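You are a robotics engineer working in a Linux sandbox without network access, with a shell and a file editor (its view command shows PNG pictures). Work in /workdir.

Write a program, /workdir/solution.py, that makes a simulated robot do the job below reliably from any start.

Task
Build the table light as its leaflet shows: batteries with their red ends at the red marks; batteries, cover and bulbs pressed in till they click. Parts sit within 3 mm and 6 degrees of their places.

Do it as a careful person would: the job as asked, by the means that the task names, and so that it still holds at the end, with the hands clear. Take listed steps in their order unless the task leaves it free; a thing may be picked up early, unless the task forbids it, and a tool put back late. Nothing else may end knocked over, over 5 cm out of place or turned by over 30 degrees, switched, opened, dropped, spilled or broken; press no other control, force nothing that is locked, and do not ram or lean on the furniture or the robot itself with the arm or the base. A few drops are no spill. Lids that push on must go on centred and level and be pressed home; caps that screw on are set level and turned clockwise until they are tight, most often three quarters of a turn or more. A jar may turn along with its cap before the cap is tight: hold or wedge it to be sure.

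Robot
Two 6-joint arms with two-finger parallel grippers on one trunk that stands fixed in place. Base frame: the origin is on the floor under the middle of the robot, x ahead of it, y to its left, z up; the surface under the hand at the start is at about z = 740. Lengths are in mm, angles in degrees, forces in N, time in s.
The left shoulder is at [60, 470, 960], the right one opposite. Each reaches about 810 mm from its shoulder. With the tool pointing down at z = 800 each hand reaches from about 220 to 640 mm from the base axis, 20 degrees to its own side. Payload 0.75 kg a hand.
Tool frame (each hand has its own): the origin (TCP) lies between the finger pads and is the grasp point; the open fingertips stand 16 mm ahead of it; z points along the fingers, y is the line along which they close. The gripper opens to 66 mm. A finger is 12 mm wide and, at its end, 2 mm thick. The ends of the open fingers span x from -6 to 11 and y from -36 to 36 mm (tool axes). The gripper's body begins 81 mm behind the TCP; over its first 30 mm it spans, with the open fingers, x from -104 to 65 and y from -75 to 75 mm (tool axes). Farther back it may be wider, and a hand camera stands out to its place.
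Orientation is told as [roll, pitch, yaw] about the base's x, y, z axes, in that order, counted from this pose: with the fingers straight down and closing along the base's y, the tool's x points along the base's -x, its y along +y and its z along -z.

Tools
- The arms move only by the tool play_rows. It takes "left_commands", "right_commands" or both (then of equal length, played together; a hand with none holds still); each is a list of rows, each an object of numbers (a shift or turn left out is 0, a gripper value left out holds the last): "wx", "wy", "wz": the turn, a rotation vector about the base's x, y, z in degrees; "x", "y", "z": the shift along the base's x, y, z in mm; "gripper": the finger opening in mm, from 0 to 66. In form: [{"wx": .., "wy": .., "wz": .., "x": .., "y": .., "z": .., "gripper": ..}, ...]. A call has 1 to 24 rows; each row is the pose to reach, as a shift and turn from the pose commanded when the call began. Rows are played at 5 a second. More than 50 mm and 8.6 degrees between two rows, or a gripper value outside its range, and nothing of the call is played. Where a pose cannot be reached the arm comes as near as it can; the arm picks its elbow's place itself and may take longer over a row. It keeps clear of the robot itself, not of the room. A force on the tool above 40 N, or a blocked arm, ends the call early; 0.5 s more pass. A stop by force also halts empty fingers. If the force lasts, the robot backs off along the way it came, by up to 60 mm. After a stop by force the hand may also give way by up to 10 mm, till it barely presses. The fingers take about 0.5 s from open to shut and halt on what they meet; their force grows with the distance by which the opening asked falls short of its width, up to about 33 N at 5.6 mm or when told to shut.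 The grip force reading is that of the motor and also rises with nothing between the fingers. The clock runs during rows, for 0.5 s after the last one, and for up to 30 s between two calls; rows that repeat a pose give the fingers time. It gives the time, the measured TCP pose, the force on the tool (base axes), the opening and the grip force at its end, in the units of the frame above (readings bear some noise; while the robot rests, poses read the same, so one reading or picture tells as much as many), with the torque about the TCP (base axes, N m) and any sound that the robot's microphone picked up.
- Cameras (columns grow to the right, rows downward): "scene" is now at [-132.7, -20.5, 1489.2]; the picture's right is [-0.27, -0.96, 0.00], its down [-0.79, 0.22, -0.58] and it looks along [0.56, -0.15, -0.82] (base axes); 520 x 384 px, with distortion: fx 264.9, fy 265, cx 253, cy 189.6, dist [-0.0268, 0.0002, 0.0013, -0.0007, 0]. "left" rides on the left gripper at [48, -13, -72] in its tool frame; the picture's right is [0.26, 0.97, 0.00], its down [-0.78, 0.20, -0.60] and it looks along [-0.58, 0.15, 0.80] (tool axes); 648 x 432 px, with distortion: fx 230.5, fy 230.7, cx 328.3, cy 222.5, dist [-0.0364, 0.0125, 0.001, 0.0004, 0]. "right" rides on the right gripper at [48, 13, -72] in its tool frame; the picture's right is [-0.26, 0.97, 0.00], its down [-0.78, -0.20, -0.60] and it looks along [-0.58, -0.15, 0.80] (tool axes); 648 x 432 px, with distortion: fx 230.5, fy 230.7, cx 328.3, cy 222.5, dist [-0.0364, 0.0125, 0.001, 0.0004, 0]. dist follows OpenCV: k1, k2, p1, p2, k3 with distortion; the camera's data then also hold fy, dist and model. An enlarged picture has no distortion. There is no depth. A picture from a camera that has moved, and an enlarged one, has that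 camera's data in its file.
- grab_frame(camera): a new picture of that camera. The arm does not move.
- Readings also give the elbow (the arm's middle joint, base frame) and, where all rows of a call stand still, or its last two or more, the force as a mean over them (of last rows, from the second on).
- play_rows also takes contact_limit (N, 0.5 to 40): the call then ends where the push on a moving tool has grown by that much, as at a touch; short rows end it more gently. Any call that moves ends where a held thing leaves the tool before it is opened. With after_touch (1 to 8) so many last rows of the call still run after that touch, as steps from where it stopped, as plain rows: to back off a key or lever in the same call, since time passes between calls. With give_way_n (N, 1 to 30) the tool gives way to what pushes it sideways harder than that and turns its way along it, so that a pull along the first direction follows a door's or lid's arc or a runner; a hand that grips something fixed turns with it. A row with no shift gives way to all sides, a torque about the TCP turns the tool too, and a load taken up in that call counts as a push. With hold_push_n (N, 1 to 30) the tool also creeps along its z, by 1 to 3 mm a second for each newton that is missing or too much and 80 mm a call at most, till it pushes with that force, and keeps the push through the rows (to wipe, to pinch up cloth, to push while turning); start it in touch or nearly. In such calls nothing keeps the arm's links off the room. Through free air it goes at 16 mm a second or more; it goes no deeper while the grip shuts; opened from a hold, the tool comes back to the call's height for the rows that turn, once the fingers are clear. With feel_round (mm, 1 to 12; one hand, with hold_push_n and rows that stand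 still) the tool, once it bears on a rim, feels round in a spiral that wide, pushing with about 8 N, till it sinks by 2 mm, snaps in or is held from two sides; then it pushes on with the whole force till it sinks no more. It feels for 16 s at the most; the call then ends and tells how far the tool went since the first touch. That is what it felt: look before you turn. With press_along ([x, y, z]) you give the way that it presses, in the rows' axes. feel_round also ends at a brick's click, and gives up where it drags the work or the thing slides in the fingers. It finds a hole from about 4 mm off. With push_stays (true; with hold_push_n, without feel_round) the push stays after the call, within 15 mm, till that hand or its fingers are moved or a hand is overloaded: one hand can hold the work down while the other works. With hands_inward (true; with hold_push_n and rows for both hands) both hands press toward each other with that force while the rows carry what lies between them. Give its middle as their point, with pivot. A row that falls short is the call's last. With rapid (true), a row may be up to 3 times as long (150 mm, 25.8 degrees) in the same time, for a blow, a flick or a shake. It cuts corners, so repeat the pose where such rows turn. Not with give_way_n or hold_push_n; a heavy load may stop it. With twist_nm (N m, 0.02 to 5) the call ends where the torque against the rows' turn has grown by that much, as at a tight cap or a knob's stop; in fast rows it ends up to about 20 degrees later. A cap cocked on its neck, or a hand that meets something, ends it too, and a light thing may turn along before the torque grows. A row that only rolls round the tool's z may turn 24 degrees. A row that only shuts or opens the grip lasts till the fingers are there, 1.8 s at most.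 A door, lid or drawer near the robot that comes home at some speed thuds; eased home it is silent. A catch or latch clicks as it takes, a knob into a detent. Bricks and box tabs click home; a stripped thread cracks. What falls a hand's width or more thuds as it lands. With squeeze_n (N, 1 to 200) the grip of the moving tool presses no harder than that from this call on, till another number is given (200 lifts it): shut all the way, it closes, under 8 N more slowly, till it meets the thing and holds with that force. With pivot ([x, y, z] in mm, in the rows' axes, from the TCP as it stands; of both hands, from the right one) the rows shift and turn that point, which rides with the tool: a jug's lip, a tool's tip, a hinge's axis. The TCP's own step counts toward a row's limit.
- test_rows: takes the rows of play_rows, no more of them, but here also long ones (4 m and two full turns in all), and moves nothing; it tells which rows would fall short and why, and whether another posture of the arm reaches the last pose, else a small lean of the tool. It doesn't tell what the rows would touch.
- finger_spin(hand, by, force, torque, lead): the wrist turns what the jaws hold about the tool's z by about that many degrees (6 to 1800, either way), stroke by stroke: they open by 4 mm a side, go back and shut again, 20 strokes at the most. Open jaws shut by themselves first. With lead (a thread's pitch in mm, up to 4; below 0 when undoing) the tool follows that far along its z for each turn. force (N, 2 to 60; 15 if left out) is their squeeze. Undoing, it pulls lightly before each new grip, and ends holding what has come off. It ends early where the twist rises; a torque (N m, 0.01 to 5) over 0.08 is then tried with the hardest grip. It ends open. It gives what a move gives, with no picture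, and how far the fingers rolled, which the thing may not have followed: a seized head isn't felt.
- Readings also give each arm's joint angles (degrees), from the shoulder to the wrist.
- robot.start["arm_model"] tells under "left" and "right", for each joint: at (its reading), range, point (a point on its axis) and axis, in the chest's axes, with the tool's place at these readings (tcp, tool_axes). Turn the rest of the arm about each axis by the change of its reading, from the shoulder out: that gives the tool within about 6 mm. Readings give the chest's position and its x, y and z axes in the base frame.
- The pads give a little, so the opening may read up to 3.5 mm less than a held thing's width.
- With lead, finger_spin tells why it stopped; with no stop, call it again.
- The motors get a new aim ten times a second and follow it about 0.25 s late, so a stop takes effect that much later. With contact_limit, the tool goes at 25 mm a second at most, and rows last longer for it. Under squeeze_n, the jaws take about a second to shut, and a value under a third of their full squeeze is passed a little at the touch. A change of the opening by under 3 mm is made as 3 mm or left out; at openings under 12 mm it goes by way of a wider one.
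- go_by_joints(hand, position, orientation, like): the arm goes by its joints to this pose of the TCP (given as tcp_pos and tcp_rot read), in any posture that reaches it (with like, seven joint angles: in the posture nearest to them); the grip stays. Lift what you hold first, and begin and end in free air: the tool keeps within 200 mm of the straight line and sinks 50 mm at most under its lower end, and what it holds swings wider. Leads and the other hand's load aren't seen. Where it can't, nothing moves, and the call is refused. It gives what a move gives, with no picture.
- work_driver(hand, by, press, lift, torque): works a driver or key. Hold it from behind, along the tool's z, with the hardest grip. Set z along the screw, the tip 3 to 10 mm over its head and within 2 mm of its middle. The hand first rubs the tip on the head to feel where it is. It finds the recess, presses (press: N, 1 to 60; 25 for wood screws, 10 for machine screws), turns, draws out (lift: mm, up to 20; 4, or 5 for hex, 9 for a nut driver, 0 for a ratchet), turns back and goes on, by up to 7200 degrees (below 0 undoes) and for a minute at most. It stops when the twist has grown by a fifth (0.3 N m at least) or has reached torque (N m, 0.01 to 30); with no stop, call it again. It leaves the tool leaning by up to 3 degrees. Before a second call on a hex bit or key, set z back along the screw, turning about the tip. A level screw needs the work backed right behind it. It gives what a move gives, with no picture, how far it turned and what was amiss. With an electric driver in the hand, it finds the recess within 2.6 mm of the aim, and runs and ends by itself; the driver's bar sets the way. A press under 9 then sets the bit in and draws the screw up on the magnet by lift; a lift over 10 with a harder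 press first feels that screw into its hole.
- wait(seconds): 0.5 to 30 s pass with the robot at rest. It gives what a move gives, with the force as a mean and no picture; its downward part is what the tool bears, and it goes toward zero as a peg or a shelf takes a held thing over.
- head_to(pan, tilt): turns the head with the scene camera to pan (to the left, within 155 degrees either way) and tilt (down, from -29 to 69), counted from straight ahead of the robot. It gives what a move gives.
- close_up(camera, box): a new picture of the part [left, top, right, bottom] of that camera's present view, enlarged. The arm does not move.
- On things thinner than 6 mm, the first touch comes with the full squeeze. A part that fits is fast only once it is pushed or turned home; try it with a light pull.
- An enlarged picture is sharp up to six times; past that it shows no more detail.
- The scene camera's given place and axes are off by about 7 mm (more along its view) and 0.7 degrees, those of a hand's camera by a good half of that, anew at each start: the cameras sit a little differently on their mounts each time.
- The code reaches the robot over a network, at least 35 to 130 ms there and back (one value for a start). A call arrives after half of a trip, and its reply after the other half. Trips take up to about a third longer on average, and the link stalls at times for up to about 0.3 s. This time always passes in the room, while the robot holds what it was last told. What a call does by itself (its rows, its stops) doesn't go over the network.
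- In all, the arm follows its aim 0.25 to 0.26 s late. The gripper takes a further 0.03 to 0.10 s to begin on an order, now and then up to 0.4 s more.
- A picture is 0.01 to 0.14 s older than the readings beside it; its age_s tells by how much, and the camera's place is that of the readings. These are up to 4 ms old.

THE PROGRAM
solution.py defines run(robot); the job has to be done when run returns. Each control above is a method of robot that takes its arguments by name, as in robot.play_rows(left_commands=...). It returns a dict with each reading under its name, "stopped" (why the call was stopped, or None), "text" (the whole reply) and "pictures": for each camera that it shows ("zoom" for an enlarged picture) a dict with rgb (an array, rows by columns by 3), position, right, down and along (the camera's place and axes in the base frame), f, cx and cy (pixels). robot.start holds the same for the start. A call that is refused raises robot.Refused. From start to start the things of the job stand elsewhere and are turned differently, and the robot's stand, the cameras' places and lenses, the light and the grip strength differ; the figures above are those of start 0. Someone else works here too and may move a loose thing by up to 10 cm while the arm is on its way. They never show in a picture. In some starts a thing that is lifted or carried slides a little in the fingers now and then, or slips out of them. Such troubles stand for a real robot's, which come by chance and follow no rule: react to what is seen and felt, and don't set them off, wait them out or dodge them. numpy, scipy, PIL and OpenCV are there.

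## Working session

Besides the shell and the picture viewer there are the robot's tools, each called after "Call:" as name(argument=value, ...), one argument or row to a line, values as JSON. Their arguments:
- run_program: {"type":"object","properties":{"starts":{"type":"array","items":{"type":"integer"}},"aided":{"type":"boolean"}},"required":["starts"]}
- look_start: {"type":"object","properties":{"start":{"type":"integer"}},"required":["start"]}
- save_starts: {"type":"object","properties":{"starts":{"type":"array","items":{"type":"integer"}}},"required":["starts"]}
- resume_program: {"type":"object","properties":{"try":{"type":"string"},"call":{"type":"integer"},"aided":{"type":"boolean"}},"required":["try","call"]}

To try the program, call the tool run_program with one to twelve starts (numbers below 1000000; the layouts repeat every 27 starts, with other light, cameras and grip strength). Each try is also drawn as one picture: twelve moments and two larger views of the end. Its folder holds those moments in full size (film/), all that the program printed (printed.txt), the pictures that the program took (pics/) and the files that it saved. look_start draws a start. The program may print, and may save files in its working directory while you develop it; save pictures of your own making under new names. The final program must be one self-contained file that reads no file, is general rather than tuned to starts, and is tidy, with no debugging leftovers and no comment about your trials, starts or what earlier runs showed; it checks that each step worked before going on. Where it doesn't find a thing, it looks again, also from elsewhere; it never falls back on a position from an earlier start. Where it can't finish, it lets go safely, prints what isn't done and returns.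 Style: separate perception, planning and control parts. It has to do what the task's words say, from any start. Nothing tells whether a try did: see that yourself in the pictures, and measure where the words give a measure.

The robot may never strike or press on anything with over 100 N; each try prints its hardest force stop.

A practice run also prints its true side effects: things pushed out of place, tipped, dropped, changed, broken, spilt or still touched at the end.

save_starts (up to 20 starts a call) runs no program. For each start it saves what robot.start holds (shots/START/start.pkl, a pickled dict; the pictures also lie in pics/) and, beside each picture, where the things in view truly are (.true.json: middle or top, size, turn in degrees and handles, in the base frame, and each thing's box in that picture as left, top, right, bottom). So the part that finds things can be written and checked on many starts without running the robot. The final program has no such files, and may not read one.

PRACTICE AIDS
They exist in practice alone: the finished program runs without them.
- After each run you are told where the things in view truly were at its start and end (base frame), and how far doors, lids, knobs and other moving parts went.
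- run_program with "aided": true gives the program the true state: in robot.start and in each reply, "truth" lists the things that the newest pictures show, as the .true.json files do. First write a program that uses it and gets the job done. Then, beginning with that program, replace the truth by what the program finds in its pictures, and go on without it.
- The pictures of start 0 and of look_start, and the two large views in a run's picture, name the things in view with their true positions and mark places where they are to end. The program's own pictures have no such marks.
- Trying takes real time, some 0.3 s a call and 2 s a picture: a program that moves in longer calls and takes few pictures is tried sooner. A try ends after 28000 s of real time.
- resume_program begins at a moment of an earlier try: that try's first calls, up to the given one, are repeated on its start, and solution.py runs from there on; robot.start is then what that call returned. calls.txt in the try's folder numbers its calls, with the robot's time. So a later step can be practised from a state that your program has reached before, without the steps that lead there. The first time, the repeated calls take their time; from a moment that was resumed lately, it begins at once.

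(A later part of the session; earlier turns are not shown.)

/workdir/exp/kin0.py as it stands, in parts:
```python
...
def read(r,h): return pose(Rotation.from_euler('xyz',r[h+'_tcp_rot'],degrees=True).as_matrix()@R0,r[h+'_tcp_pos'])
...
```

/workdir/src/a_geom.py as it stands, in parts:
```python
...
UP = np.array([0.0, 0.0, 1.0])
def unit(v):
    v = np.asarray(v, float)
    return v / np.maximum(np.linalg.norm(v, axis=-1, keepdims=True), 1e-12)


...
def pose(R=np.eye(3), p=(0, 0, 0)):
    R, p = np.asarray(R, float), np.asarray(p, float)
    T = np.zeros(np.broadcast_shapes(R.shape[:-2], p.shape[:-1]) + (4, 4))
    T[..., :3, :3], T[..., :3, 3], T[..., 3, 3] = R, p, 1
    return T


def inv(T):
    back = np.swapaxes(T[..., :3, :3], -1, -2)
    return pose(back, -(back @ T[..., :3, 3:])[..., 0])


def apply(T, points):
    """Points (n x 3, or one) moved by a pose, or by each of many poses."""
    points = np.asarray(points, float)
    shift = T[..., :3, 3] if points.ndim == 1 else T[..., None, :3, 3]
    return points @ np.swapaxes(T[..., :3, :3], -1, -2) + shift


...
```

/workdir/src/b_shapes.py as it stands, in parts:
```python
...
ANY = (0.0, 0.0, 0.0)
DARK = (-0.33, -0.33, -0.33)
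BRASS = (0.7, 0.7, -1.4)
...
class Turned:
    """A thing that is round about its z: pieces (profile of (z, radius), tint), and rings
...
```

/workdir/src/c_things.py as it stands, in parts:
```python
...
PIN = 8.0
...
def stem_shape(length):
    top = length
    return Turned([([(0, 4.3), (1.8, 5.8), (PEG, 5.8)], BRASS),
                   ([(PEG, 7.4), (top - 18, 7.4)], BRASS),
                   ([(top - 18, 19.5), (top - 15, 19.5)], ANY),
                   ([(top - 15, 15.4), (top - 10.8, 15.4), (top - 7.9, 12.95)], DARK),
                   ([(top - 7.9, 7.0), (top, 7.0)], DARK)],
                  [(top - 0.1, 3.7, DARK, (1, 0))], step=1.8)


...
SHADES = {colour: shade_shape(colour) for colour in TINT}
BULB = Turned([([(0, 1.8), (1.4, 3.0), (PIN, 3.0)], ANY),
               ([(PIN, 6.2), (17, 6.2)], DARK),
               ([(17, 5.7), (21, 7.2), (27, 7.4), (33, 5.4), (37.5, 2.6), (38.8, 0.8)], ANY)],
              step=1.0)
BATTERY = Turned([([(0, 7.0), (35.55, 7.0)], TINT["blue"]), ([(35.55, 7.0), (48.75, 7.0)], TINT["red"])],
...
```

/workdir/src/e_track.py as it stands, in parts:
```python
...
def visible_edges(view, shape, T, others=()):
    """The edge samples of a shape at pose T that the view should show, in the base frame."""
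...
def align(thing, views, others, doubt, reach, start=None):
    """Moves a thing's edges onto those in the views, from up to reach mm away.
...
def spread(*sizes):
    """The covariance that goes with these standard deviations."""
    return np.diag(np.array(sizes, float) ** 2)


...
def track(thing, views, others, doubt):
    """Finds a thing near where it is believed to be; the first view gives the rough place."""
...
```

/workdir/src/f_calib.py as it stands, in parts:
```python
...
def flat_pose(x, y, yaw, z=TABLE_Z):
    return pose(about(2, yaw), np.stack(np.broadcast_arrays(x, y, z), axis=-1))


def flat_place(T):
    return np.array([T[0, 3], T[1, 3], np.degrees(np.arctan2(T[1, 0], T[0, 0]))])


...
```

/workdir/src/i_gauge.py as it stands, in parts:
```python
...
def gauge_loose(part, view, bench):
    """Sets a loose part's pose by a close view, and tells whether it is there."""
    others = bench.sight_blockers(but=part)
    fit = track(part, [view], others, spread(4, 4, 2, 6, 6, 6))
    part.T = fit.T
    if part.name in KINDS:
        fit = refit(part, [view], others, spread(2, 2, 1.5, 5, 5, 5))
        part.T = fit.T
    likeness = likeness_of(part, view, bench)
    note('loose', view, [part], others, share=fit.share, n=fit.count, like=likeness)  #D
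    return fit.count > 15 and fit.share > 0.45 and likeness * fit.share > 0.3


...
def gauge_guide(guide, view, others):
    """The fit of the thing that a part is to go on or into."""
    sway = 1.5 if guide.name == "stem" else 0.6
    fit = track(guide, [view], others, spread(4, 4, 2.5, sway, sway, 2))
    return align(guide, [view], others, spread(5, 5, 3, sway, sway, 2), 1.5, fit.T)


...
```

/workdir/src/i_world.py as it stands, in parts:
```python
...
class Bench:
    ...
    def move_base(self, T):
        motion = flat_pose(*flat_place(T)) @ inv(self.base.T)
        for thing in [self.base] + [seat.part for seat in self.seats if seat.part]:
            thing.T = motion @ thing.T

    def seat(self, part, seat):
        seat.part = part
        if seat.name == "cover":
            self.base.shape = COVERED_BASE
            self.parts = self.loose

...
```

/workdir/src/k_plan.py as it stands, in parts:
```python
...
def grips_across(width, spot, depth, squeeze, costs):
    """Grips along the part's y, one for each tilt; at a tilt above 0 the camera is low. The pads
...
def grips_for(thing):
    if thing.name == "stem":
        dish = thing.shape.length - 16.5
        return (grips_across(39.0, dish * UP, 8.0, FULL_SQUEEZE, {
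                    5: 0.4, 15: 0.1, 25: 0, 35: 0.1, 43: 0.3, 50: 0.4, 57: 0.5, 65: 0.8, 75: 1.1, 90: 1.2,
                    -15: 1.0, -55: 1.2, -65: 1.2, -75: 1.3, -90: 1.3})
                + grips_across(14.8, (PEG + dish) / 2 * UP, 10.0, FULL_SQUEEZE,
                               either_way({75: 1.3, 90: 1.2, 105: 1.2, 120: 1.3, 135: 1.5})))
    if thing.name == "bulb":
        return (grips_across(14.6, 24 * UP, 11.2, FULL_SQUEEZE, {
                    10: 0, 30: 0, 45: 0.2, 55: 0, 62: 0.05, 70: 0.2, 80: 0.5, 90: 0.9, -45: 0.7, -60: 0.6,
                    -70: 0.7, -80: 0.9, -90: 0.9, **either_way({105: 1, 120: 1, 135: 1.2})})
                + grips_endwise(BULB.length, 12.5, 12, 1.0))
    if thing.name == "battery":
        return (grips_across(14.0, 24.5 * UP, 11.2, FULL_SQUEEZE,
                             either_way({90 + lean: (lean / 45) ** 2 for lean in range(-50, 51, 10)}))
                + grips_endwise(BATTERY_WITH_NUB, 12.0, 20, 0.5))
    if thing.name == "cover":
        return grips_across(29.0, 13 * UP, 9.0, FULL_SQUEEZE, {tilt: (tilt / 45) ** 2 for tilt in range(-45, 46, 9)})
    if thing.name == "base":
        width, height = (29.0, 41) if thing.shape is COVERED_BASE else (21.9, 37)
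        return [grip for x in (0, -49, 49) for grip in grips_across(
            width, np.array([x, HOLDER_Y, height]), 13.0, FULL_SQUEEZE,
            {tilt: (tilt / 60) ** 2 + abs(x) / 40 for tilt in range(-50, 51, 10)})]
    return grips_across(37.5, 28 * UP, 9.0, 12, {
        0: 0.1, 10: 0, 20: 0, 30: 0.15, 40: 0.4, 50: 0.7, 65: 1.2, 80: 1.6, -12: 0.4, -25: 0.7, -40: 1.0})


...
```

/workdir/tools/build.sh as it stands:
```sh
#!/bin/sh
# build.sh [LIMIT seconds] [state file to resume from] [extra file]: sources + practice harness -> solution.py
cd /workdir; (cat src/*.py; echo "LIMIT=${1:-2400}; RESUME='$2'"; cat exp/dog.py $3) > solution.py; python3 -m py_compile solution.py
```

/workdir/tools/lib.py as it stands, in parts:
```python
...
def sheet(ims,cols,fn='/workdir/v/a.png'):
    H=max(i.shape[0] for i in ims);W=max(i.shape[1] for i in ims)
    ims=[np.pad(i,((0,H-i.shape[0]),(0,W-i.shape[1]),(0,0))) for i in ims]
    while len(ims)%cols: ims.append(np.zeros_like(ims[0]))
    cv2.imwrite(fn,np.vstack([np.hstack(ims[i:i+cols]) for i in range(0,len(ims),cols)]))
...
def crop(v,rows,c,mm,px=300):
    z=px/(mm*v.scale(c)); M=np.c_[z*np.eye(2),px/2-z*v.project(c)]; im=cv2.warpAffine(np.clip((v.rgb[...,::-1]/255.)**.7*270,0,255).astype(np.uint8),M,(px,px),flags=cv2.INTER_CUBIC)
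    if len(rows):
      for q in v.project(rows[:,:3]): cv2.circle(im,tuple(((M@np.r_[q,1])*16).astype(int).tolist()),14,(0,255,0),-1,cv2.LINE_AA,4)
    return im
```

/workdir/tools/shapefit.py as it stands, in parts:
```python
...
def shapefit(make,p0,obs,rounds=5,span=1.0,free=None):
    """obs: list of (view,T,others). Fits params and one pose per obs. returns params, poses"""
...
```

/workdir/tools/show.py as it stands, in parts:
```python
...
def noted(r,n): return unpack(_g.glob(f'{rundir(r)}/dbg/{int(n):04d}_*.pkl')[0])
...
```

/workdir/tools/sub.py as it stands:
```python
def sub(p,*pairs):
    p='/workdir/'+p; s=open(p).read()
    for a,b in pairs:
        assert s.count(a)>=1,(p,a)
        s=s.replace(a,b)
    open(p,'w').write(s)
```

```bash
cd /workdir && cat tools/show.py tools/shapefit.py tools/lib.py tools/sub.py; ls runs/024_start8/dbg | tail -80 | tr '\n' ' '
```

```text
"""show.py RUN n1 n2 ...: overlays of noted views -> v/a.png"""
exec(open('/workdir/tools/lib.py').read())
def unpack(fn):
    class U(pickle.Unpickler):
        def persistent_load(s,k): return None if k.startswith('_N') else eval(k,globals())
    return U(open(fn,'rb')).load()
def rundir(r): return _g.glob(f'/workdir/runs/{r}*')[0]
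def noted(r,n): return unpack(_g.glob(f'{rundir(r)}/dbg/{int(n):04d}_*.pkl')[0])
if __name__=='__main__':
    ims=[]; r=sys.argv[1]; W=int(os.environ.get('W',500))
    for n in sys.argv[2:]:
        if '_' in n: r=n; continue
        D=noted(r,n); v=D['view']; v.rgb=np.clip((v.rgb/255.)**.75*265,0,255).astype(np.uint8)
        im=draw(v,[] if os.environ.get('RAW') else [visible_edges(v,t.shape,t.T,[o for o in D['others'] if o.name!=t.name or t.name=='stem' and np.linalg.norm(o.centre-t.centre)>15]) for t in D['things']],W/v.size[0]); cv2.putText(im,n,(3,14),0,.5,(0,0,255),1); ims.append(im)
    sheet(ims,min(len(ims),max(1,1500//W)))
def stream(fn):
    with open(fn,'rb') as f:
        while True:
            try: yield pickle.load(f)
            except EOFError: return
exec(open('/workdir/tools/show.py').read().replace("if __name__=='__main__':","if 0:"))
from scipy.optimize import least_squares
def shapefit(make,p0,obs,rounds=5,span=1.0,free=None):
    """obs: list of (view,T,others). Fits params and one pose per obs. returns params, poses"""
    p=np.array(p0,float); Ts=[T for _,T,_ in obs]
    for it in range(rounds):
        sp=max(span*(2 if it<2 else 1),.5); sh=make(*p); rowsets=[]; A=[];b=[]
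        for k,(v,_,oth) in enumerate(obs):
            T=Ts[k]; rows=visible_edges(v,sh,T,oth); c=apply(T,np.zeros(3))
            J,off,mer=edge_terms(v,rows,sp,c); px,nrm=edge_pixels(v,rows); spx=max(2.,sp*v.scale(c)); Jp=[]
            for i in range(len(p)):
                d=p.copy(); d[i]+=.1; r2=visible_edges(v,make(*d),T,oth); p2,n2=edge_pixels(v,r2)
                cost=np.linalg.norm(rows[:,None,:3]-r2[None,:,:3],axis=2)+3*np.linalg.norm(rows[:,None,6:]-r2[None,:,6:],axis=2); j=cost.argmin(1)
                m=((p2[j]-px)*(nrm+n2[j])/2).sum(1)/.1/spx; m[np.abs(m*spx/v.scale(c))>2.5]=0; Jp.append(m)
            row=np.zeros((len(off),len(p)+6*len(obs))); row[:,:len(p)]=np.array(Jp).T; row[:,len(p)+6*k:len(p)+6*k+6]=J
            w=np.sqrt(mer/(1+(off/.4)**2)**2); A.append(row*w[:,None]); b.append(off*w)
        A=np.vstack(A); b=np.concatenate(b); x=np.linalg.solve(A.T@A+np.diag([.05]*len(p)+[.002]*6*len(obs)),A.T@b)
        p+=x[:len(p)]
        for k in range(len(obs)): Ts[k]=twist_pose(x[len(p)+6*k:][:6],Ts[k][:3,3])@Ts[k]
    return p,Ts
import glob as _g,pickle,sys,json,time,os
for _f in sorted(_g.glob('/workdir/src/*.py')): exec(compile(open(_f).read(),_f,'exec'))
note=lambda *a,**k:None
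np.set_printoptions(precision=2,suppress=True,linewidth=170)
sys.path.insert(0,'/workdir/tools')
def draw(view,rows_list,scale=1,box=None):
    im=cv2.resize(view.rgb[...,::-1],None,fx=scale,fy=scale,interpolation=cv2.INTER_CUBIC)
    for rows,c in zip(rows_list,[(0,255,0),(255,255,0),(255,0,255),(0,255,255)]*19):
        if len(rows):
            for p in view.project(rows[:,:3]):
                if np.abs(p).max()<1e4: cv2.circle(im,tuple((((p+.5)*scale-.5)*16).astype(int).tolist()),10,c,-1,cv2.LINE_AA,4)
    if box is not None: x0,y0,x1,y1=(np.maximum(np.array(box),0)*scale).astype(int); im=im[y0:y1,x0:x1]
    return im
def sheet(ims,cols,fn='/workdir/v/a.png'):
    H=max(i.shape[0] for i in ims);W=max(i.shape[1] for i in ims)
    ims=[np.pad(i,((0,H-i.shape[0]),(0,W-i.shape[1]),(0,0))) for i in ims]
    while len(ims)%cols: ims.append(np.zeros_like(ims[0]))
    cv2.imwrite(fn,np.vstack([np.hstack(ims[i:i+cols]) for i in range(0,len(ims),cols)]))
def mkview(p):
    U,_,V=np.linalg.svd(np.c_[p['right'],p['down'],p['along']])
    return View(p['rgb'],p['f'],(p['cx'],p['cy']),pose(U@V,p['position']))
def crop(v,rows,c,mm,px=300):
    z=px/(mm*v.scale(c)); M=np.c_[z*np.eye(2),px/2-z*v.project(c)]; im=cv2.warpAffine(np.clip((v.rgb[...,::-1]/255.)**.7*270,0,255).astype(np.uint8),M,(px,px),flags=cv2.INTER_CUBIC)
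    if len(rows):
      for q in v.project(rows[:,:3]): cv2.circle(im,tuple(((M@np.r_[q,1])*16).astype(int).tolist()),14,(0,255,0),-1,cv2.LINE_AA,4)
    return im
def sub(p,*pairs):
    p='/workdir/'+p; s=open(p).read()
    for a,b in pairs:
        assert s.count(a)>=1,(p,a)
        s=s.replace(a,b)
    open(p,'w').write(s)
0583_guide.pkl 0585_held.pkl 0586_guide.pkl 0603_held.pkl 0604_guide.pkl 0607_held.pkl 0608_guide.pkl 0610_held.pkl 0611_guide.pkl 0628_held.pkl 0629_guide.pkl 0632_held.pkl 0633_guide.pkl 0635_held.pkl 0636_guide.pkl 0653_held.pkl 0654_guide.pkl 0657_held.pkl 0658_guide.pkl 0660_held.pkl 0661_guide.pkl 0671_held.pkl 0672_guide.pkl 0675_held.pkl 0676_guide.pkl 0678_held.pkl 0679_guide.pkl 0696_held.pkl 0697_guide.pkl 0700_held.pkl 0701_guide.pkl 0703_held.pkl 0704_guide.pkl 0721_held.pkl 0722_guide.pkl 0725_held.pkl 0726_guide.pkl 0730_held.pkl 0744_loose.pkl 0754_held.pkl 0757_held.pkl 0758_guide.pkl 0760_held.pkl 0761_guide.pkl 0776_held.pkl 0777_guide.pkl 0780_held.pkl 0781_guide.pkl 0783_held.pkl 0784_guide.pkl 0801_held.pkl 0802_guide.pkl 0805_held.pkl 0806_guide.pkl 0808_held.pkl 0809_guide.pkl 0822_held.pkl 0823_guide.pkl 0826_held.pkl 0827_guide.pkl 0829_held.pkl 0830_guide.pkl 0840_held.pkl 0841_guide.pkl 0844_held.pkl 0845_guide.pkl 0847_base.pkl 0848_base.pkl 0849_base.pkl calls.pkl data.pkl state_222.pkl state_252.pkl state_282.pkl state_310.pkl state_343.pkl state_378.pkl state_413.pkl state_444.pkl state_786.pkl 
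```

```bash
cd /workdir && awk '$2 ~ /^c(44[4-9]|4[5-9][0-9]|5[0-3][0-9])$/' runs/024_start8/log.txt | cut -c1-200 | head -90
```

```text
284 c444 586s guide share=0.89 n=169 d=[0.8 0.1 1.6 -0.4 -0.0 -0.1]
285 c444 586s loose share=0.72 n=184 like=0.48
286 c444 586s stayed off=[0.9 1.0 -1.3 0.8 -0.3 0.0]
287 c444 586s released 
288 c444 586s MOVE part=bulb at=[539 341 755] arm=left cost=2.45 to=[268 -35 804] seat=True
291 c446 592s loose share=0.96 n=114 like=0.68
292 c446 592s inspect d=[-1.7 -1.6 0.1 -0.2 0.3 1.2] over=2.04 grip=[0.0 45 0.0] w=14.60 open=20.60 cost=2.90
298 c452 600s close k=4 off=[0.7 -1.0 0.9]
299 c453 601s grip miss=[1.3 -1.3 0.8 0.3 0.5 -0.3] width=13.60 f=[-2.2 0.6 3.1] ff=32.80
301 c455 603s held share=0.82 n=51 d=[0.2 -0.5 -0.4 -0.3 -2.9 -1.0] w=13.60
304 c457 608s held share=0.88 n=48 d=[0.7 -0.3 -1.4 0.5 1.2 -0.3] w=13.60
305 c457 608s guide share=0.88 n=51 d=[-0.8 0.3 -1.4 -1.2 -0.2 0.0]
307 c459 610s held share=0.80 n=56 d=[-0.2 -0.1 0.0 0.5 -3.3 0.2] w=13.60
308 c459 610s guide share=0.88 n=26 d=[0.3 0.5 0.2 0.0 -0.0 0.0]
318 c469 620s close k=8 off=[0.5 -0.5 2.1]
319 c469 620s lined miss=[0.5 -0.5 12.1 -0.5 0.5 0.0] f=[-0.5 -0.2 3.4] q=[53.8 31 105.2 87 34.3 61.1]
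321 c471 622s enter N=3.00 miss=[2.4 -4.9 11.9 -1.5 0.1 0.0] f=[-0.6 1.5 11.9] click=0
322 c472 624s enter N=7.00 miss=[2.7 -5.2 11.8 -1.5 0.2 0.2] f=[-1.0 2.8 16.7] click=0
323 c473 628s enter N=5.00 miss=[2.7 -5.4 11.8 -1.5 0.1 0.0] f=[-2.1 3.0 15.4] click=0
325 c475 629s held share=0.91 n=56 d=[0.7 -0.1 -0.9 0.3 3.8 0.0] w=13.60
326 c475 629s guide share=0.89 n=37 d=[-0.4 -1.2 -0.6 -0.5 -0.6 0.0]
327 c475 629s seated off=[3.3 -6.2 14.4 -4.7 1.1 -0.1] high=14.39 f=[0.0 1.5 -0.1] clicked=False
329 c477 631s held share=1.00 n=55 d=[0.1 -0.1 -0.3 0.1 0.2 -0.0] w=13.60
330 c477 631s guide share=0.85 n=62 d=[0.0 1.3 0.0 0.0 -0.1 0.0]
332 c479 632s held share=0.94 n=54 d=[0.3 -0.1 -0.4 0.3 1.3 0.0] w=13.60
333 c479 632s guide share=0.81 n=32 d=[-0.2 -0.4 -0.3 -0.2 -0.1 -0.0]
339 c484 638s close k=5 off=[1.0 -1.6 4.6]
340 c484 638s lined miss=[1.0 -1.6 14.6 -3.3 -0.8 0.5] f=[-0.4 1.3 7.6] q=[55 30.2 104.8 82.1 31.4 65.8]
342 c486 640s enter N=3.00 miss=[1.1 -3.2 14.5 -3.8 -0.6 0.6] f=[-1.4 1.6 13.4] click=0
343 c487 642s enter N=7.00 miss=[1.3 -4.1 14.7 -3.9 -0.8 0.5] f=[-1.6 2.3 17.7] click=0
344 c488 646s enter N=5.00 miss=[0.8 -4.4 14.5 -3.7 -1.2 0.1] f=[-1.1 0.6 14.8] click=0
346 c490 647s held share=0.79 n=56 d=[-0.4 0.1 0.5 0.2 -2.8 0.2] w=13.60
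347 c490 647s guide share=0.91 n=32 d=[-0.2 -2.2 0.4 0.1 -0.5 0.0]
348 c490 647s seated off=[1.4 -1.5 13.2 -1.4 -1.5 -0.0] high=13.25 f=[1.8 -1.5 1.5] clicked=False
350 c492 648s held share=0.98 n=54 d=[0.2 0.0 -0.2 -0.3 1.8 -0.1] w=13.60
351 c492 648s guide share=0.85 n=53 d=[-0.3 2.1 -2.0 -1.3 -0.6 0.0]
353 c494 650s held share=0.91 n=54 d=[0.2 -0.1 -0.3 0.5 1.0 0.1] w=13.60
354 c494 650s guide share=0.88 n=33 d=[0.3 0.8 -0.0 -0.0 -0.0 -0.0]
360 c500 656s close k=5 off=[-0.1 -1.0 4.5]
361 c500 656s lined miss=[-0.1 -1.0 14.5 -0.4 0.4 -0.6] f=[-0.7 -0.2 4.2] q=[55.2 30.6 102 72.1 33.1 76.9]
363 c502 659s enter N=3.00 miss=[1.8 -6.4 14.1 -1.9 0.4 -0.5] f=[-2.9 3.2 14.5] click=0
364 c503 660s enter N=7.00 miss=[2.3 -6.8 14.2 -2.0 0.4 -0.5] f=[-3.0 1.9 18.2] click=0
365 c504 664s enter N=5.00 miss=[2.9 -7.0 14.1 -1.9 0.2 -0.6] f=[-2.0 1.1 15.9] click=0
367 c506 665s held share=0.91 n=56 d=[0.1 -0.1 -0.5 0.4 -4.1 0.1] w=13.60
368 c506 665s guide share=0.89 n=35 d=[-0.1 -2.2 -0.4 -0.2 -0.5 -0.0]
369 c506 665s seated off=[2.0 -4.0 14.8 2.3 -0.1 0.0] high=14.84 f=[-1.1 2.0 0.8] clicked=False
371 c508 667s held share=1.00 n=57 d=[0.0 0.1 -0.1 -0.8 -0.3 -0.3] w=13.60
372 c508 667s guide share=0.85 n=54 d=[0.4 1.6 0.3 0.3 -0.1 -0.0]
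374 c510 668s held share=0.95 n=56 d=[0.1 -0.1 -0.1 0.6 0.8 0.2] w=13.60
375 c510 668s guide share=0.89 n=35 d=[-0.3 -0.4 -0.5 -0.1 -0.3 0.0]
381 c515 674s close k=5 off=[-0.5 0.3 -1.2]
382 c515 674s lined miss=[-0.5 0.3 8.8 -0.3 -0.1 0.3] f=[-0.1 0.9 3.4] q=[54.4 31.4 104.6 83.5 32.9 65]
384 c517 676s enter N=3.00 miss=[0.1 -0.6 8.7 -1.0 -0.4 0.2] f=[-1.7 3.6 8.7] click=0
385 c518 677s enter N=7.00 miss=[0.4 0.3 8.5 -0.8 -0.1 0.3] f=[-1.2 3.3 12.2] click=0
386 c519 681s enter N=5.00 miss=[0.7 -0.7 8.7 -0.7 0.0 0.2] f=[-1.0 2.5 11.8] click=0
388 c521 682s held share=0.95 n=63 d=[-0.3 0.0 0.4 0.8 -1.9 0.4] w=13.60
389 c521 682s guide share=1.00 n=21 d=[-0.5 -1.0 0.0 -0.0 -0.1 0.0]
390 c521 682s seated off=[1.7 1.5 7.9 0.8 -1.1 0.0] high=7.88 f=[1.7 -1.1 -1.1] clicked=False
392 c523 684s held share=1.00 n=59 d=[0.1 0.1 -0.1 -1.1 0.7 -0.5] w=13.60
393 c523 684s guide share=0.88 n=52 d=[0.0 0.7 -1.1 -0.8 -0.5 -0.0]
395 c525 686s held share=0.93 n=58 d=[-0.3 -0.0 0.4 1.0 -1.2 0.5] w=13.60
396 c525 686s guide share=0.94 n=34 d=[0.2 0.7 0.1 -0.1 -0.1 -0.0]
406 c535 696s close k=8 off=[0.6 -0.6 4.0]
407 c535 696s lined miss=[0.6 -0.6 14.0 0.3 0.8 -0.0] f=[-0.6 -0.3 -2.5] q=[53.4 31.8 103.6 84.6 35.9 64.9]
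409 c537 698s enter N=3.00 miss=[1.5 -0.4 14.1 0.4 0.8 0.3] f=[-0.1 -0.1 -0.2] click=0
410 c538 699s enter N=7.00 miss=[1.6 0.2 13.6 0.4 0.7 -0.0] f=[0.4 -1.4 2.0] click=0
411 c539 703s enter N=5.00 miss=[2.5 1.3 13.6 0.3 1.0 0.1] f=[-2.1 1.1 2.1] click=0
```

```bash
cd /workdir && grep -n -E "MOVE|loose|inspect|TROUBLE" runs/024_start8/log.txt | cut -c1-170 | tail -32; W=750 python3 tools/show.py 024 291 744 307 308 760 761
```

```text
23:41 c252 315s MOVE part=stem at=[250 171 770] arm=left cost=0.22 to=[461 22 752] seat=True
24:44 c254 322s loose share=0.76 n=162 like=0.81
25:45 c254 322s inspect d=[0.5 -0.6 0.0 -0.1 -0.5 0.0] over=-0.47 grip=[0.0 -25 0.0] w=39.00 open=51.00 cost=0.32
42:79 c282 356s loose share=0.85 n=138 like=0.95
45:82 c282 356s MOVE part=stem at=[224 243 780] arm=left cost=0.16 to=[412 9.0 752] seat=True
46:85 c284 363s loose share=0.71 n=184 like=0.73
47:86 c284 363s inspect d=[0.8 -0.7 -0.1 0.7 -1.2 0.0] over=-0.21 grip=[0.0 -25 0.0] w=39.00 open=51.00 cost=0.33
64:118 c310 397s loose share=0.77 n=156 like=0.68
67:121 c310 397s MOVE part=stem at=[436 214 766] arm=left cost=1.52 to=[316 -20.0 752] seat=True
68:124 c312 402s loose share=0.84 n=210 like=0.77
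69:125 c312 402s inspect d=[-1.6 0.2 -0.2 -0.1 -0.5 0.2] over=-0.56 grip=[0.0 -57 0.0] w=39.00 open=51.00 cost=1.53
87:162 c343 438s loose share=0.93 n=151 like=0.88
90:165 c343 438s MOVE part=stem at=[251 407 798] arm=left cost=0.17 to=[365 -7.0 752] seat=True
91:168 c345 444s loose share=0.89 n=200 like=0.27
92:169 c345 444s TROUBLE why=stem: not found where it was
108:205 c378 488s MOVE part=stem at=[251 407 798] arm=left cost=0.17 to=[366 -6.0 752] seat=True
109:208 c380 497s loose share=0.88 n=200 like=0.25
110:209 c380 497s TROUBLE why=stem: not found where it was
126:245 c413 543s MOVE part=stem at=[250 407 798] arm=left cost=0.17 to=[365 -6.0 752] seat=True
127:248 c415 551s loose share=0.88 n=202 like=0.54
128:249 c415 551s inspect d=[-0.1 -0.3 -0.0 0.2 -0.1 0.0] over=-0.31 grip=[0.0 -25 0.0] w=39.00 open=51.00 cost=0.18
146:285 c444 586s loose share=0.72 n=184 like=0.48
149:288 c444 586s MOVE part=bulb at=[539 341 755] arm=left cost=2.45 to=[268 -35 804] seat=True
150:291 c446 592s loose share=0.96 n=114 like=0.68
151:292 c446 592s inspect d=[-1.7 -1.6 0.1 -0.2 0.3 1.2] over=2.04 grip=[0.0 45 0.0] w=14.60 open=20.60 cost=2.90
229:440 c559 725s TROUBLE why=bulb: it does not go in
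304:579 c660 848s TROUBLE why=bulb: it does not go in
379:727 c769 972s TROUBLE why=bulb: it does not go in
382:741 c786 995s MOVE part=bulb at=[506 419 755] arm=left cost=1.05 to=[459 22 804] seat=True
383:744 c788 1002s loose share=0.92 n=118 like=0.90
384:745 c788 1002s inspect d=[0.9 -0.2 -0.1 -0.4 0.6 -1.1] over=1.93 grip=[0.0 -55 0.0] w=14.60 open=26.60 cost=1.11
438:846 c864 1093s TROUBLE why=stem: not found where it was
```

View /workdir/v/a.png

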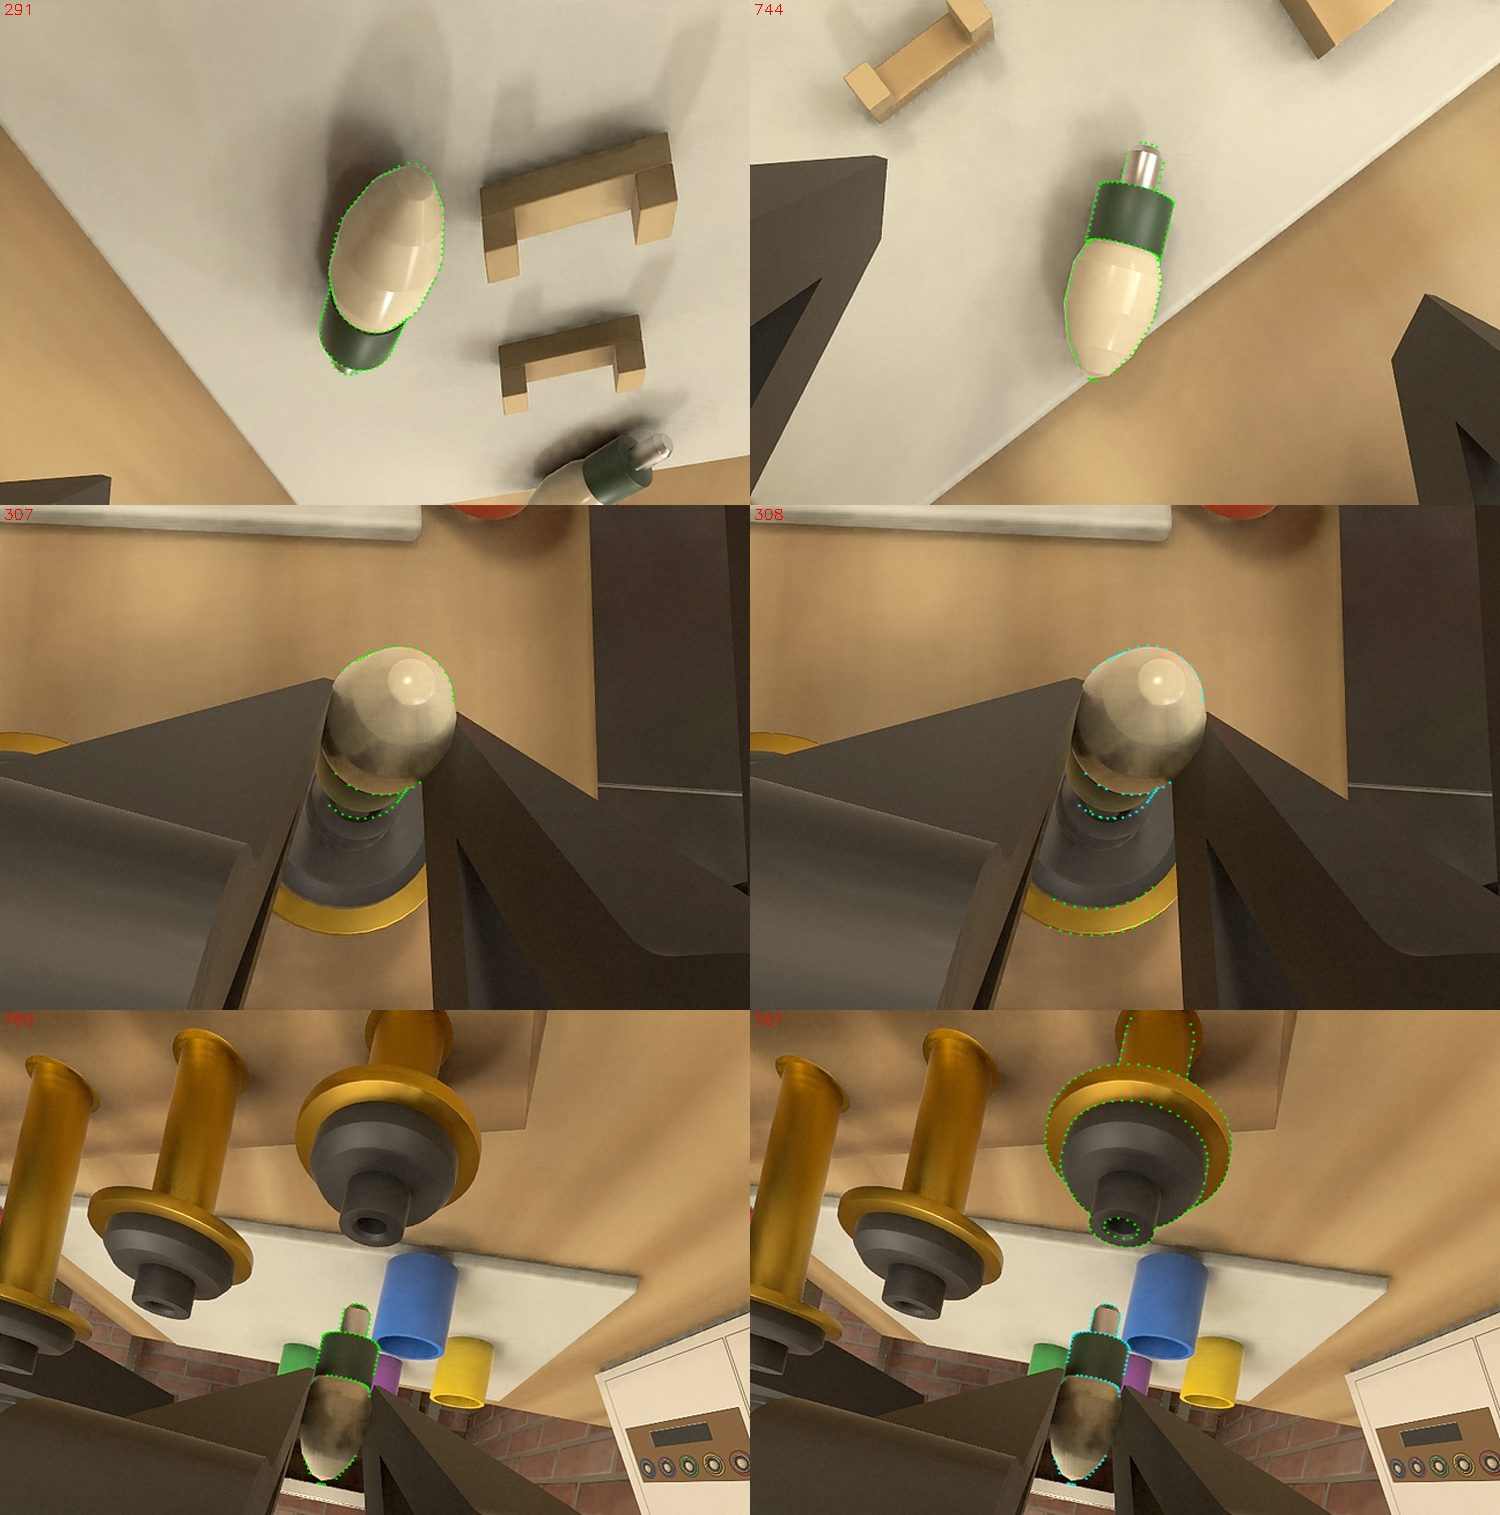

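```bash
cd /workdir && cat > /tmp/fb.py <<'E'
exec(open('/workdir/tools/shapefit.py').read())
obs=[]
for n in (291,744,754,757,760,780,783,805,808,301,307,329,350):
    D=noted('024',n); obs.append((D['view'],D['things'][0].T,[]))
def make(pr,ch,pz,cr,cz,g0,z1,z2,z3,r3,z4,r4,zt):
    return Turned([([(0,pr-1.0),(ch,pr),(pz,pr)],ANY),([(pz,cr),(cz,cr)],DARK),([(cz,g0),(z1,7.5),(z2,7.5),(z3,r3),(z4,r4),(zt,0.3)],ANY)],step=0.6)
p0=[2.95,1.3,8,6.4,17.3,5.9,21.3,28.7,34.6,5.5,38.5,2.5,39.3]
for sub_ in (obs[:9],obs[:2],obs):
    p,Ts=shapefit(make,p0,sub_,rounds=6,span=0.6); print(np.round(p,2))
    for (v,T,_),T2 in zip(sub_,Ts): 
        c=apply(T,[0,0,24]); c2=apply(T2,[0,0,24]); print('   ',round((c2-c)@unit(c-v.eye),1),end='')
    print()
p,Ts=shapefit(make,p0,obs[:9],rounds=6,span=0.6); sh=make(*p)
sheet([crop(v,visible_edges(v,sh,T),apply(T,[0,0,19]),48,700) for (v,_,_),T in list(zip(obs,Ts))[:5] if 1][1:5:3],2)
E
python3 /tmp/fb.py
```

```text
[ 2.96  1.47  7.78  6.31 17.03  6.01 20.92 27.88 33.76  5.53 37.73  2.52 39.37]
    4.2    2.2    2.1    2.1    2.7    2.0    2.4    2.1    2.4
[ 2.93  1.58  7.84  6.33 17.12  6.07 20.94 27.9  33.79  5.49 37.33  2.83 38.84]
    4.3    2.1
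[ 2.97  1.47  7.79  6.32 17.04  5.99 20.88 28.   33.76  5.56 37.79  2.54 39.44]
    4.4    2.5    2.3    2.3    2.9    2.2    2.7    2.4    2.6    2.4    5.8    4.7    4.4
```

View /workdir/v/a.png

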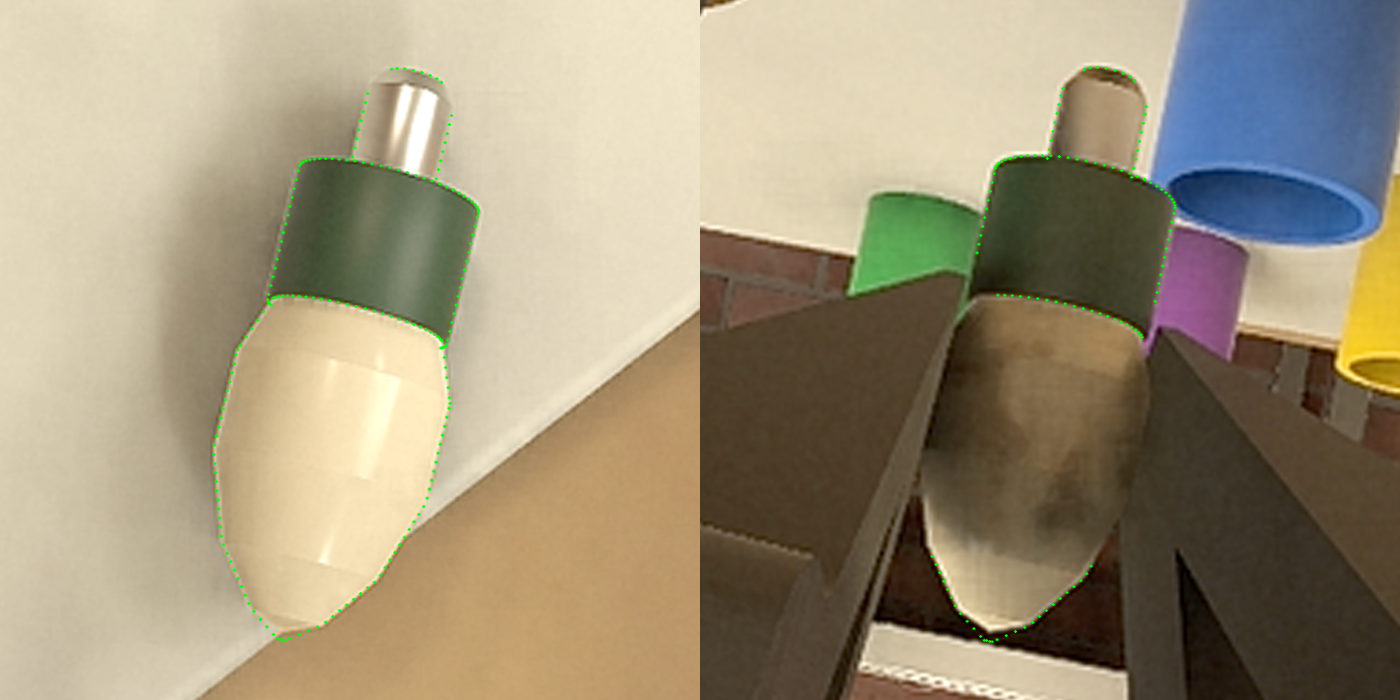

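```bash
cd /workdir && cat > /tmp/fs.py <<'E'
exec(open('/workdir/tools/shapefit.py').read())
ims=[]
for n in (761,758,168,85):
    D=noted('024',n); v=D['view']; t=D['things'][0]; c=apply(t.T,[0,0,t.shape.length-10])
    ims+= [crop(v,visible_edges(v,t.shape,t.T),c,52,700)]
sheet(ims,2)
E
python3 /tmp/fs.py
```

```text
(no output)
```

View /workdir/v/a.png

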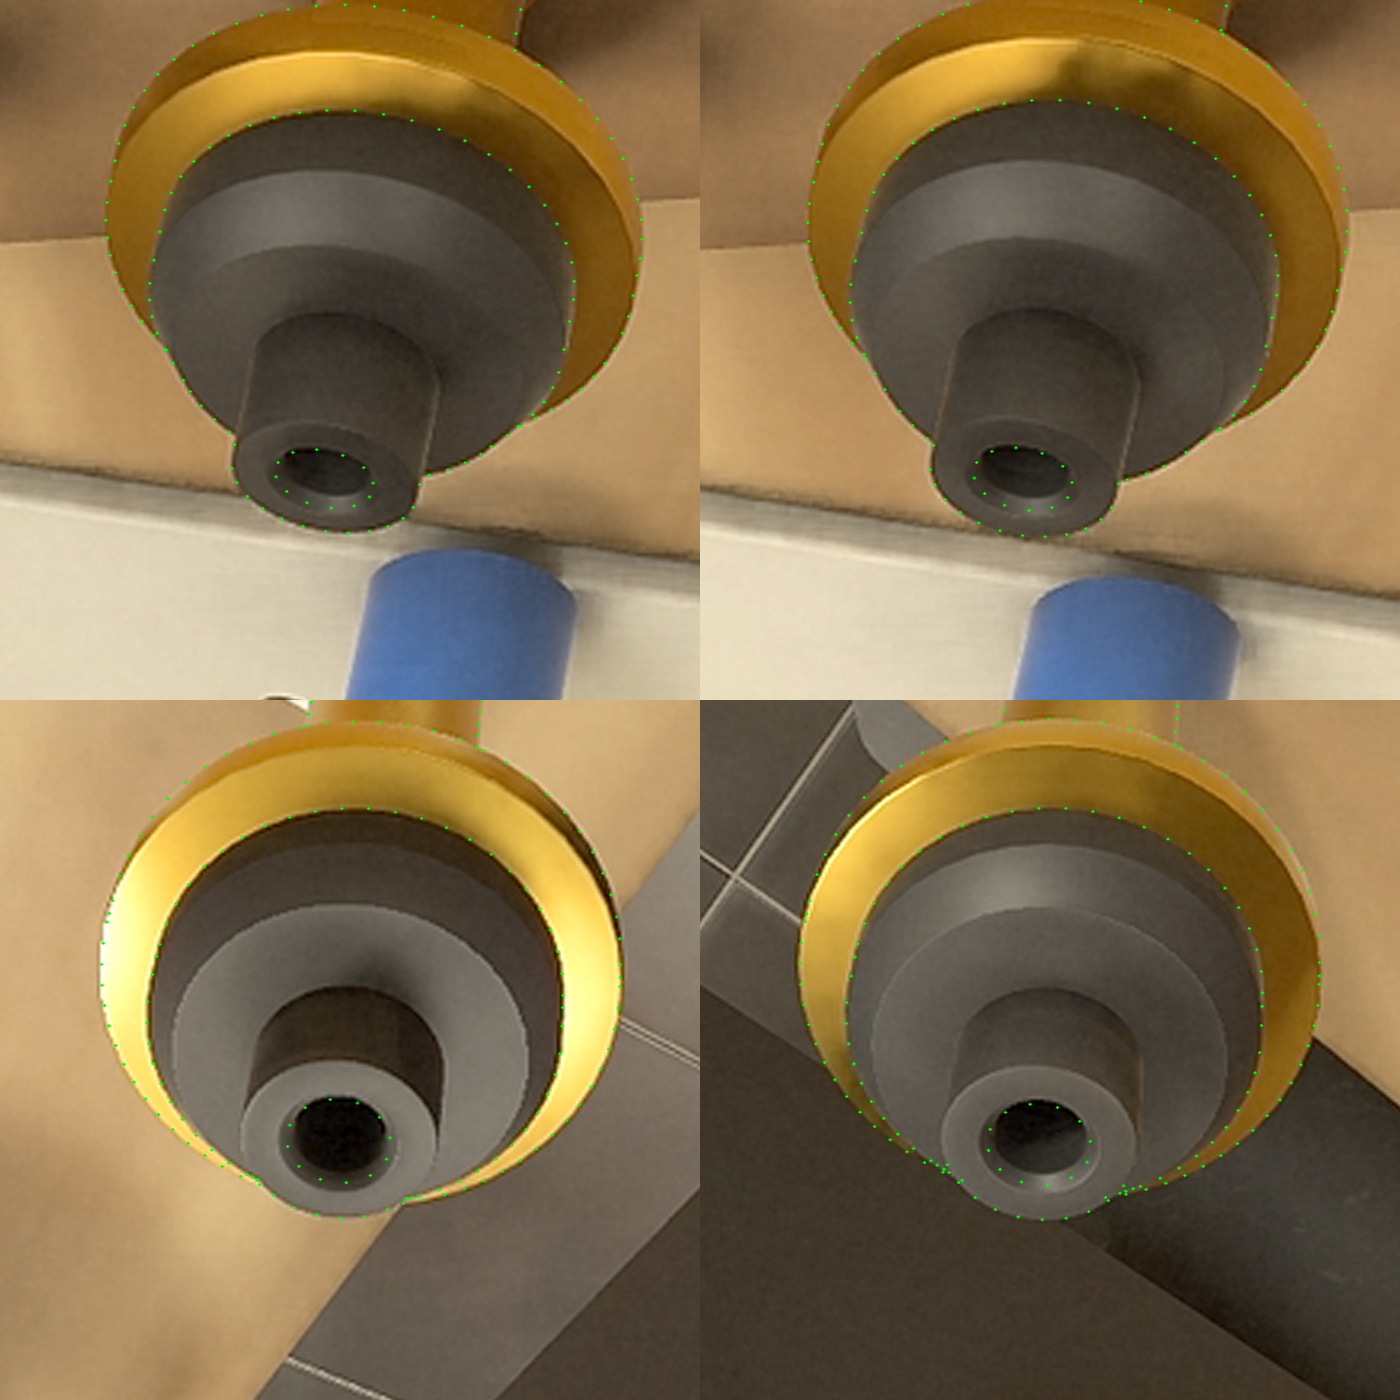

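```bash
cd /workdir && cat > /tmp/fs.py <<'E'
exec(open('/workdir/tools/shapefit.py').read())
obs=[]
for n,L in ((761,60),(758,60),(781,60),(806,60),(44,60),(85,80),(124,80),(168,100)):
    D=noted('024',n); t=D['things'][0]; obs.append((D['view'],t.T@pose(p=(0,0,t.shape.length-60)),[])); print(t.shape.length,end=' ')
def make(d0,r1,z1,z2,r2,r3,top,hr,hz):
    return Turned([([(35, 7.4), (d0, 7.4)], BRASS),([(d0, 19.5), (45, 19.5)], ANY),([(45, r1), (z1, r1), (z2, r2)], DARK),([(z2, r3), (top, r3)], DARK)],[(hz, hr, DARK, (1, 0))], step=0.9)
p,Ts=shapefit(make,[42,15.4,49.2,52.1,12.95,7,60,3.7,59.9],obs,rounds=6,span=0.6); print(p)
for (v,T,_),T2 in zip(obs,Ts):
    c=apply(T,[0,0,60]); c2=apply(T2,[0,0,60]); print(round((c2-c)@unit(c-v.eye),1),(c2-c).round(1),end='  ')
E
python3 /tmp/fs.py
```

```text
60.0 60.0 60.0 60.0 60.0 80.0 80.0 100.0 [42.09 15.37 49.15 51.82 13.29  7.   60.04  3.84 59.95]
-0.1 [0.  0.1 0. ]  -0.1 [0.  0.1 0. ]  -0.1 [-0.   0.1  0. ]  -0.1 [-0.   0.1  0. ]  -0.2 [0.1 0.  0.2]  -0.2 [0.  0.1 0.2]  0.3 [ 0.   0.  -0.3]  -0.2 [-0.  -0.1  0.2]  
```

```bash
cd /workdir && cat > /tmp/e.py <<'E'
exec(open('tools/sub.py').read())
sub('src/c_things.py',
("""BULB = Turned([([(0, 1.8), (1.4, 3.0), (PIN, 3.0)], ANY),
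               ([(PIN, 6.2), (17, 6.2)], DARK),
               ([(17, 5.7), (21, 7.2), (27, 7.4), (33, 5.4), (37.5, 2.6), (38.8, 0.8)], ANY)],
""","""BULB = Turned([([(0, 1.9), (1.5, 3.0), (PIN, 3.0)], ANY),
               ([(PIN, 6.35), (17.2, 6.35)], DARK),
               ([(17.2, 6.0), (21.1, 7.52), (28.1, 7.52), (34, 5.55), (37.9, 2.55), (39.1, 0.4)], ANY)],
"""),
("(top - 10.8, 15.4), (top - 7.9, 12.95)], DARK)","(top - 10.9, 15.4), (top - 8.1, 13.2)], DARK)"),
("([(top - 7.9, 7.0), (top, 7.0)], DARK)","([(top - 8.1, 7.0), (top, 7.0)], DARK)"),
("(top - 0.1, 3.7, DARK","(top - 0.1, 3.8, DARK"))
sub('src/i_world.py',
("""        motion = flat_pose(*flat_place(T)) @ inv(self.base.T)
        for thing in [self.base] + [seat.part for seat in self.seats if seat.part]:
            thing.T = motion @ thing.T
""","""        self.base.T = flat_pose(*flat_place(T))
        for seat in self.seats:
            if seat.part:
                seat.part.T = self.base.T @ seat.T
"""),
("""        seat.part = part
""","""        seat.part, part.T = part, self.base.T @ seat.T
"""))
sub('src/i_gauge.py',
("    return fit.count > 15 and fit.share > 0.45 and likeness * fit.share > 0.3\n",
 "    return fit.count > 15 and fit.share > 0.45 and (likeness * fit.share > 0.3 or fit.count > 80 and fit.share > 0.75)\n"),
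("""    fit = track(guide, [view], others, spread(4, 4, 2.5, sway, sway, 2))
    return align(guide, [view], others, spread(5, 5, 3, sway, sway, 2), 1.5, fit.T)
""","""    doubt = spread(4, 4, 2.5, sway, sway, 2)
    fits = [align(guide, [view], others, 1.5 * doubt, 1.5, rough.T)
            for rough in (align(guide, [view], others, doubt, 4.0), track(guide, [view], others, doubt))]
    return max(fits, key=lambda fit: fit.share * min(fit.count, 40))
"""))
sub('src/k_plan.py',("grips_across(14.6, 24 * UP","grips_across(15.0, 24.5 * UP"))
E
python3 /tmp/e.py && tools/build.sh 2400 /workdir/runs/024_start8/dbg/state_444.pkl && sed -n '218,226p' runs/024_start8/calls.txt | cut -c1-150; sed -n '440,448p' runs/024_start8/calls.txt | cut -c1-150; wc -l runs/024_start8/calls.txt
```

```text
218 263.7 s play_rows
219 263.8 s close_up
220 265.3 s play_rows
221 267.1 s play_rows
222 267.2 s close_up
223 277.3 s play_rows
224 279.9 s play_rows
225 280.0 s close_up
226 282.2 s play_rows
440 582.4 s play_rows
441 582.4 s close_up
442 584.5 s play_rows
443 586.5 s play_rows
444 586.6 s close_up
445 592.5 s play_rows
446 592.6 s close_up
447 594.2 s play_rows
448 595.4 s play_rows
899 runs/024_start8/calls.txt
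```

Call:
resume_program(
  try="024_start8",
  call=444,
  aided=true,
)

```text
start 8: the program did not end by itself; ended at 1707 s after 864 calls; force stops 0; side effects: none; picture: runs/025_start8/film.png
truly, at the start (base frame, mm): table light base middle [356.0, 19.0, 761.0], turned -162.0 degrees; short stem middle [247.0, 172.0, 770.0], turned -43.0 degrees; red shade middle [224.0, -147.0, 764.0], turned -179.0 degrees; medium stem middle [432.0, 217.0, 765.0], turned -106.0 degrees; yellow shade middle [530.0, -211.0, 768.0], turned 111.0 degrees; tall stem middle [245.0, 407.0, 798.0], turned -180.0 degrees; green shade middle [404.0, -300.0, 768.0], turned 44.0 degrees; medium stem middle [221.0, 244.0, 780.0], turned 131.0 degrees; purple shade middle [474.0, -284.0, 768.0], turned -79.0 degrees; short stem middle [506.0, 298.0, 778.0], turned 163.0 degrees; blue shade middle [482.0, -117.0, 768.0], turned 89.0 degrees; push-in bulb middle [397.0, 431.0, 755.0], turned -102.0 degrees; push-in bulb middle [307.0, 171.0, 747.0], turned 174.0 degrees; push-in bulb middle [399.0, 318.0, 755.0], turned -131.0 degrees; push-in bulb middle [533.0, 345.0, 755.0], turned -5.0 degrees; battery middle [599.0, 331.0, 747.0], turned 108.0 degrees
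truly, at the end (base frame, mm): table light base middle [323.0, -2.0, 761.0], turned -176.0 degrees; short stem middle [422.0, -6.0, 792.0], turned -150.0 degrees; red shade middle [224.0, -147.0, 764.0], turned -179.0 degrees; medium stem middle [275.0, -33.0, 792.0], turned 125.0 degrees; yellow shade middle [531.0, -211.0, 768.0], turned 110.0 degrees; tall stem middle [325.0, -30.0, 802.0], turned 76.0 degrees; green shade middle [405.0, -299.0, 768.0], turned 44.0 degrees; medium stem middle [375.0, -27.0, 792.0], turned -76.0 degrees; purple shade middle [475.0, -283.0, 768.0], turned -79.0 degrees; short stem middle [226.0, -36.0, 782.0], turned -37.0 degrees; blue shade middle [482.0, -121.0, 768.0], turned 89.0 degrees; push-in bulb middle [375.0, -27.0, 844.0], turned 88.0 degrees; push-in bulb middle [390.0, -86.0, 747.0], turned 82.0 degrees; push-in bulb middle [325.0, -30.0, 864.0], turned 58.0 degrees; push-in bulb middle [373.0, -4.0, 777.0], turned -38.0 degrees; battery cover middle [322.0, 25.0, 781.0], turned -176.0 degrees
the left arm stopped: stopped in row 1 (left hand): the held thing left the tool; the commanded pose is now the measured one
stem: not found where it was
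stem: not found where it was
the fingers met something on the way down
stem: not found where it was
stem: not found where it was
bulb: it did not stay where it was put
the right arm stopped: right hand out of reach, approached as far as the arm can
bulb: not found where it was
stem: not found where it was
stem: not found where it was
stem: not found where it was
stem: not found where it was
stem: not found where it was
stem: not found where it was
stem: not found where it was
stem: not found where it was
stem: not found where it was
stem: not found where it was
stem: not found where it was
stem: not found where it was
watchdog kill
```

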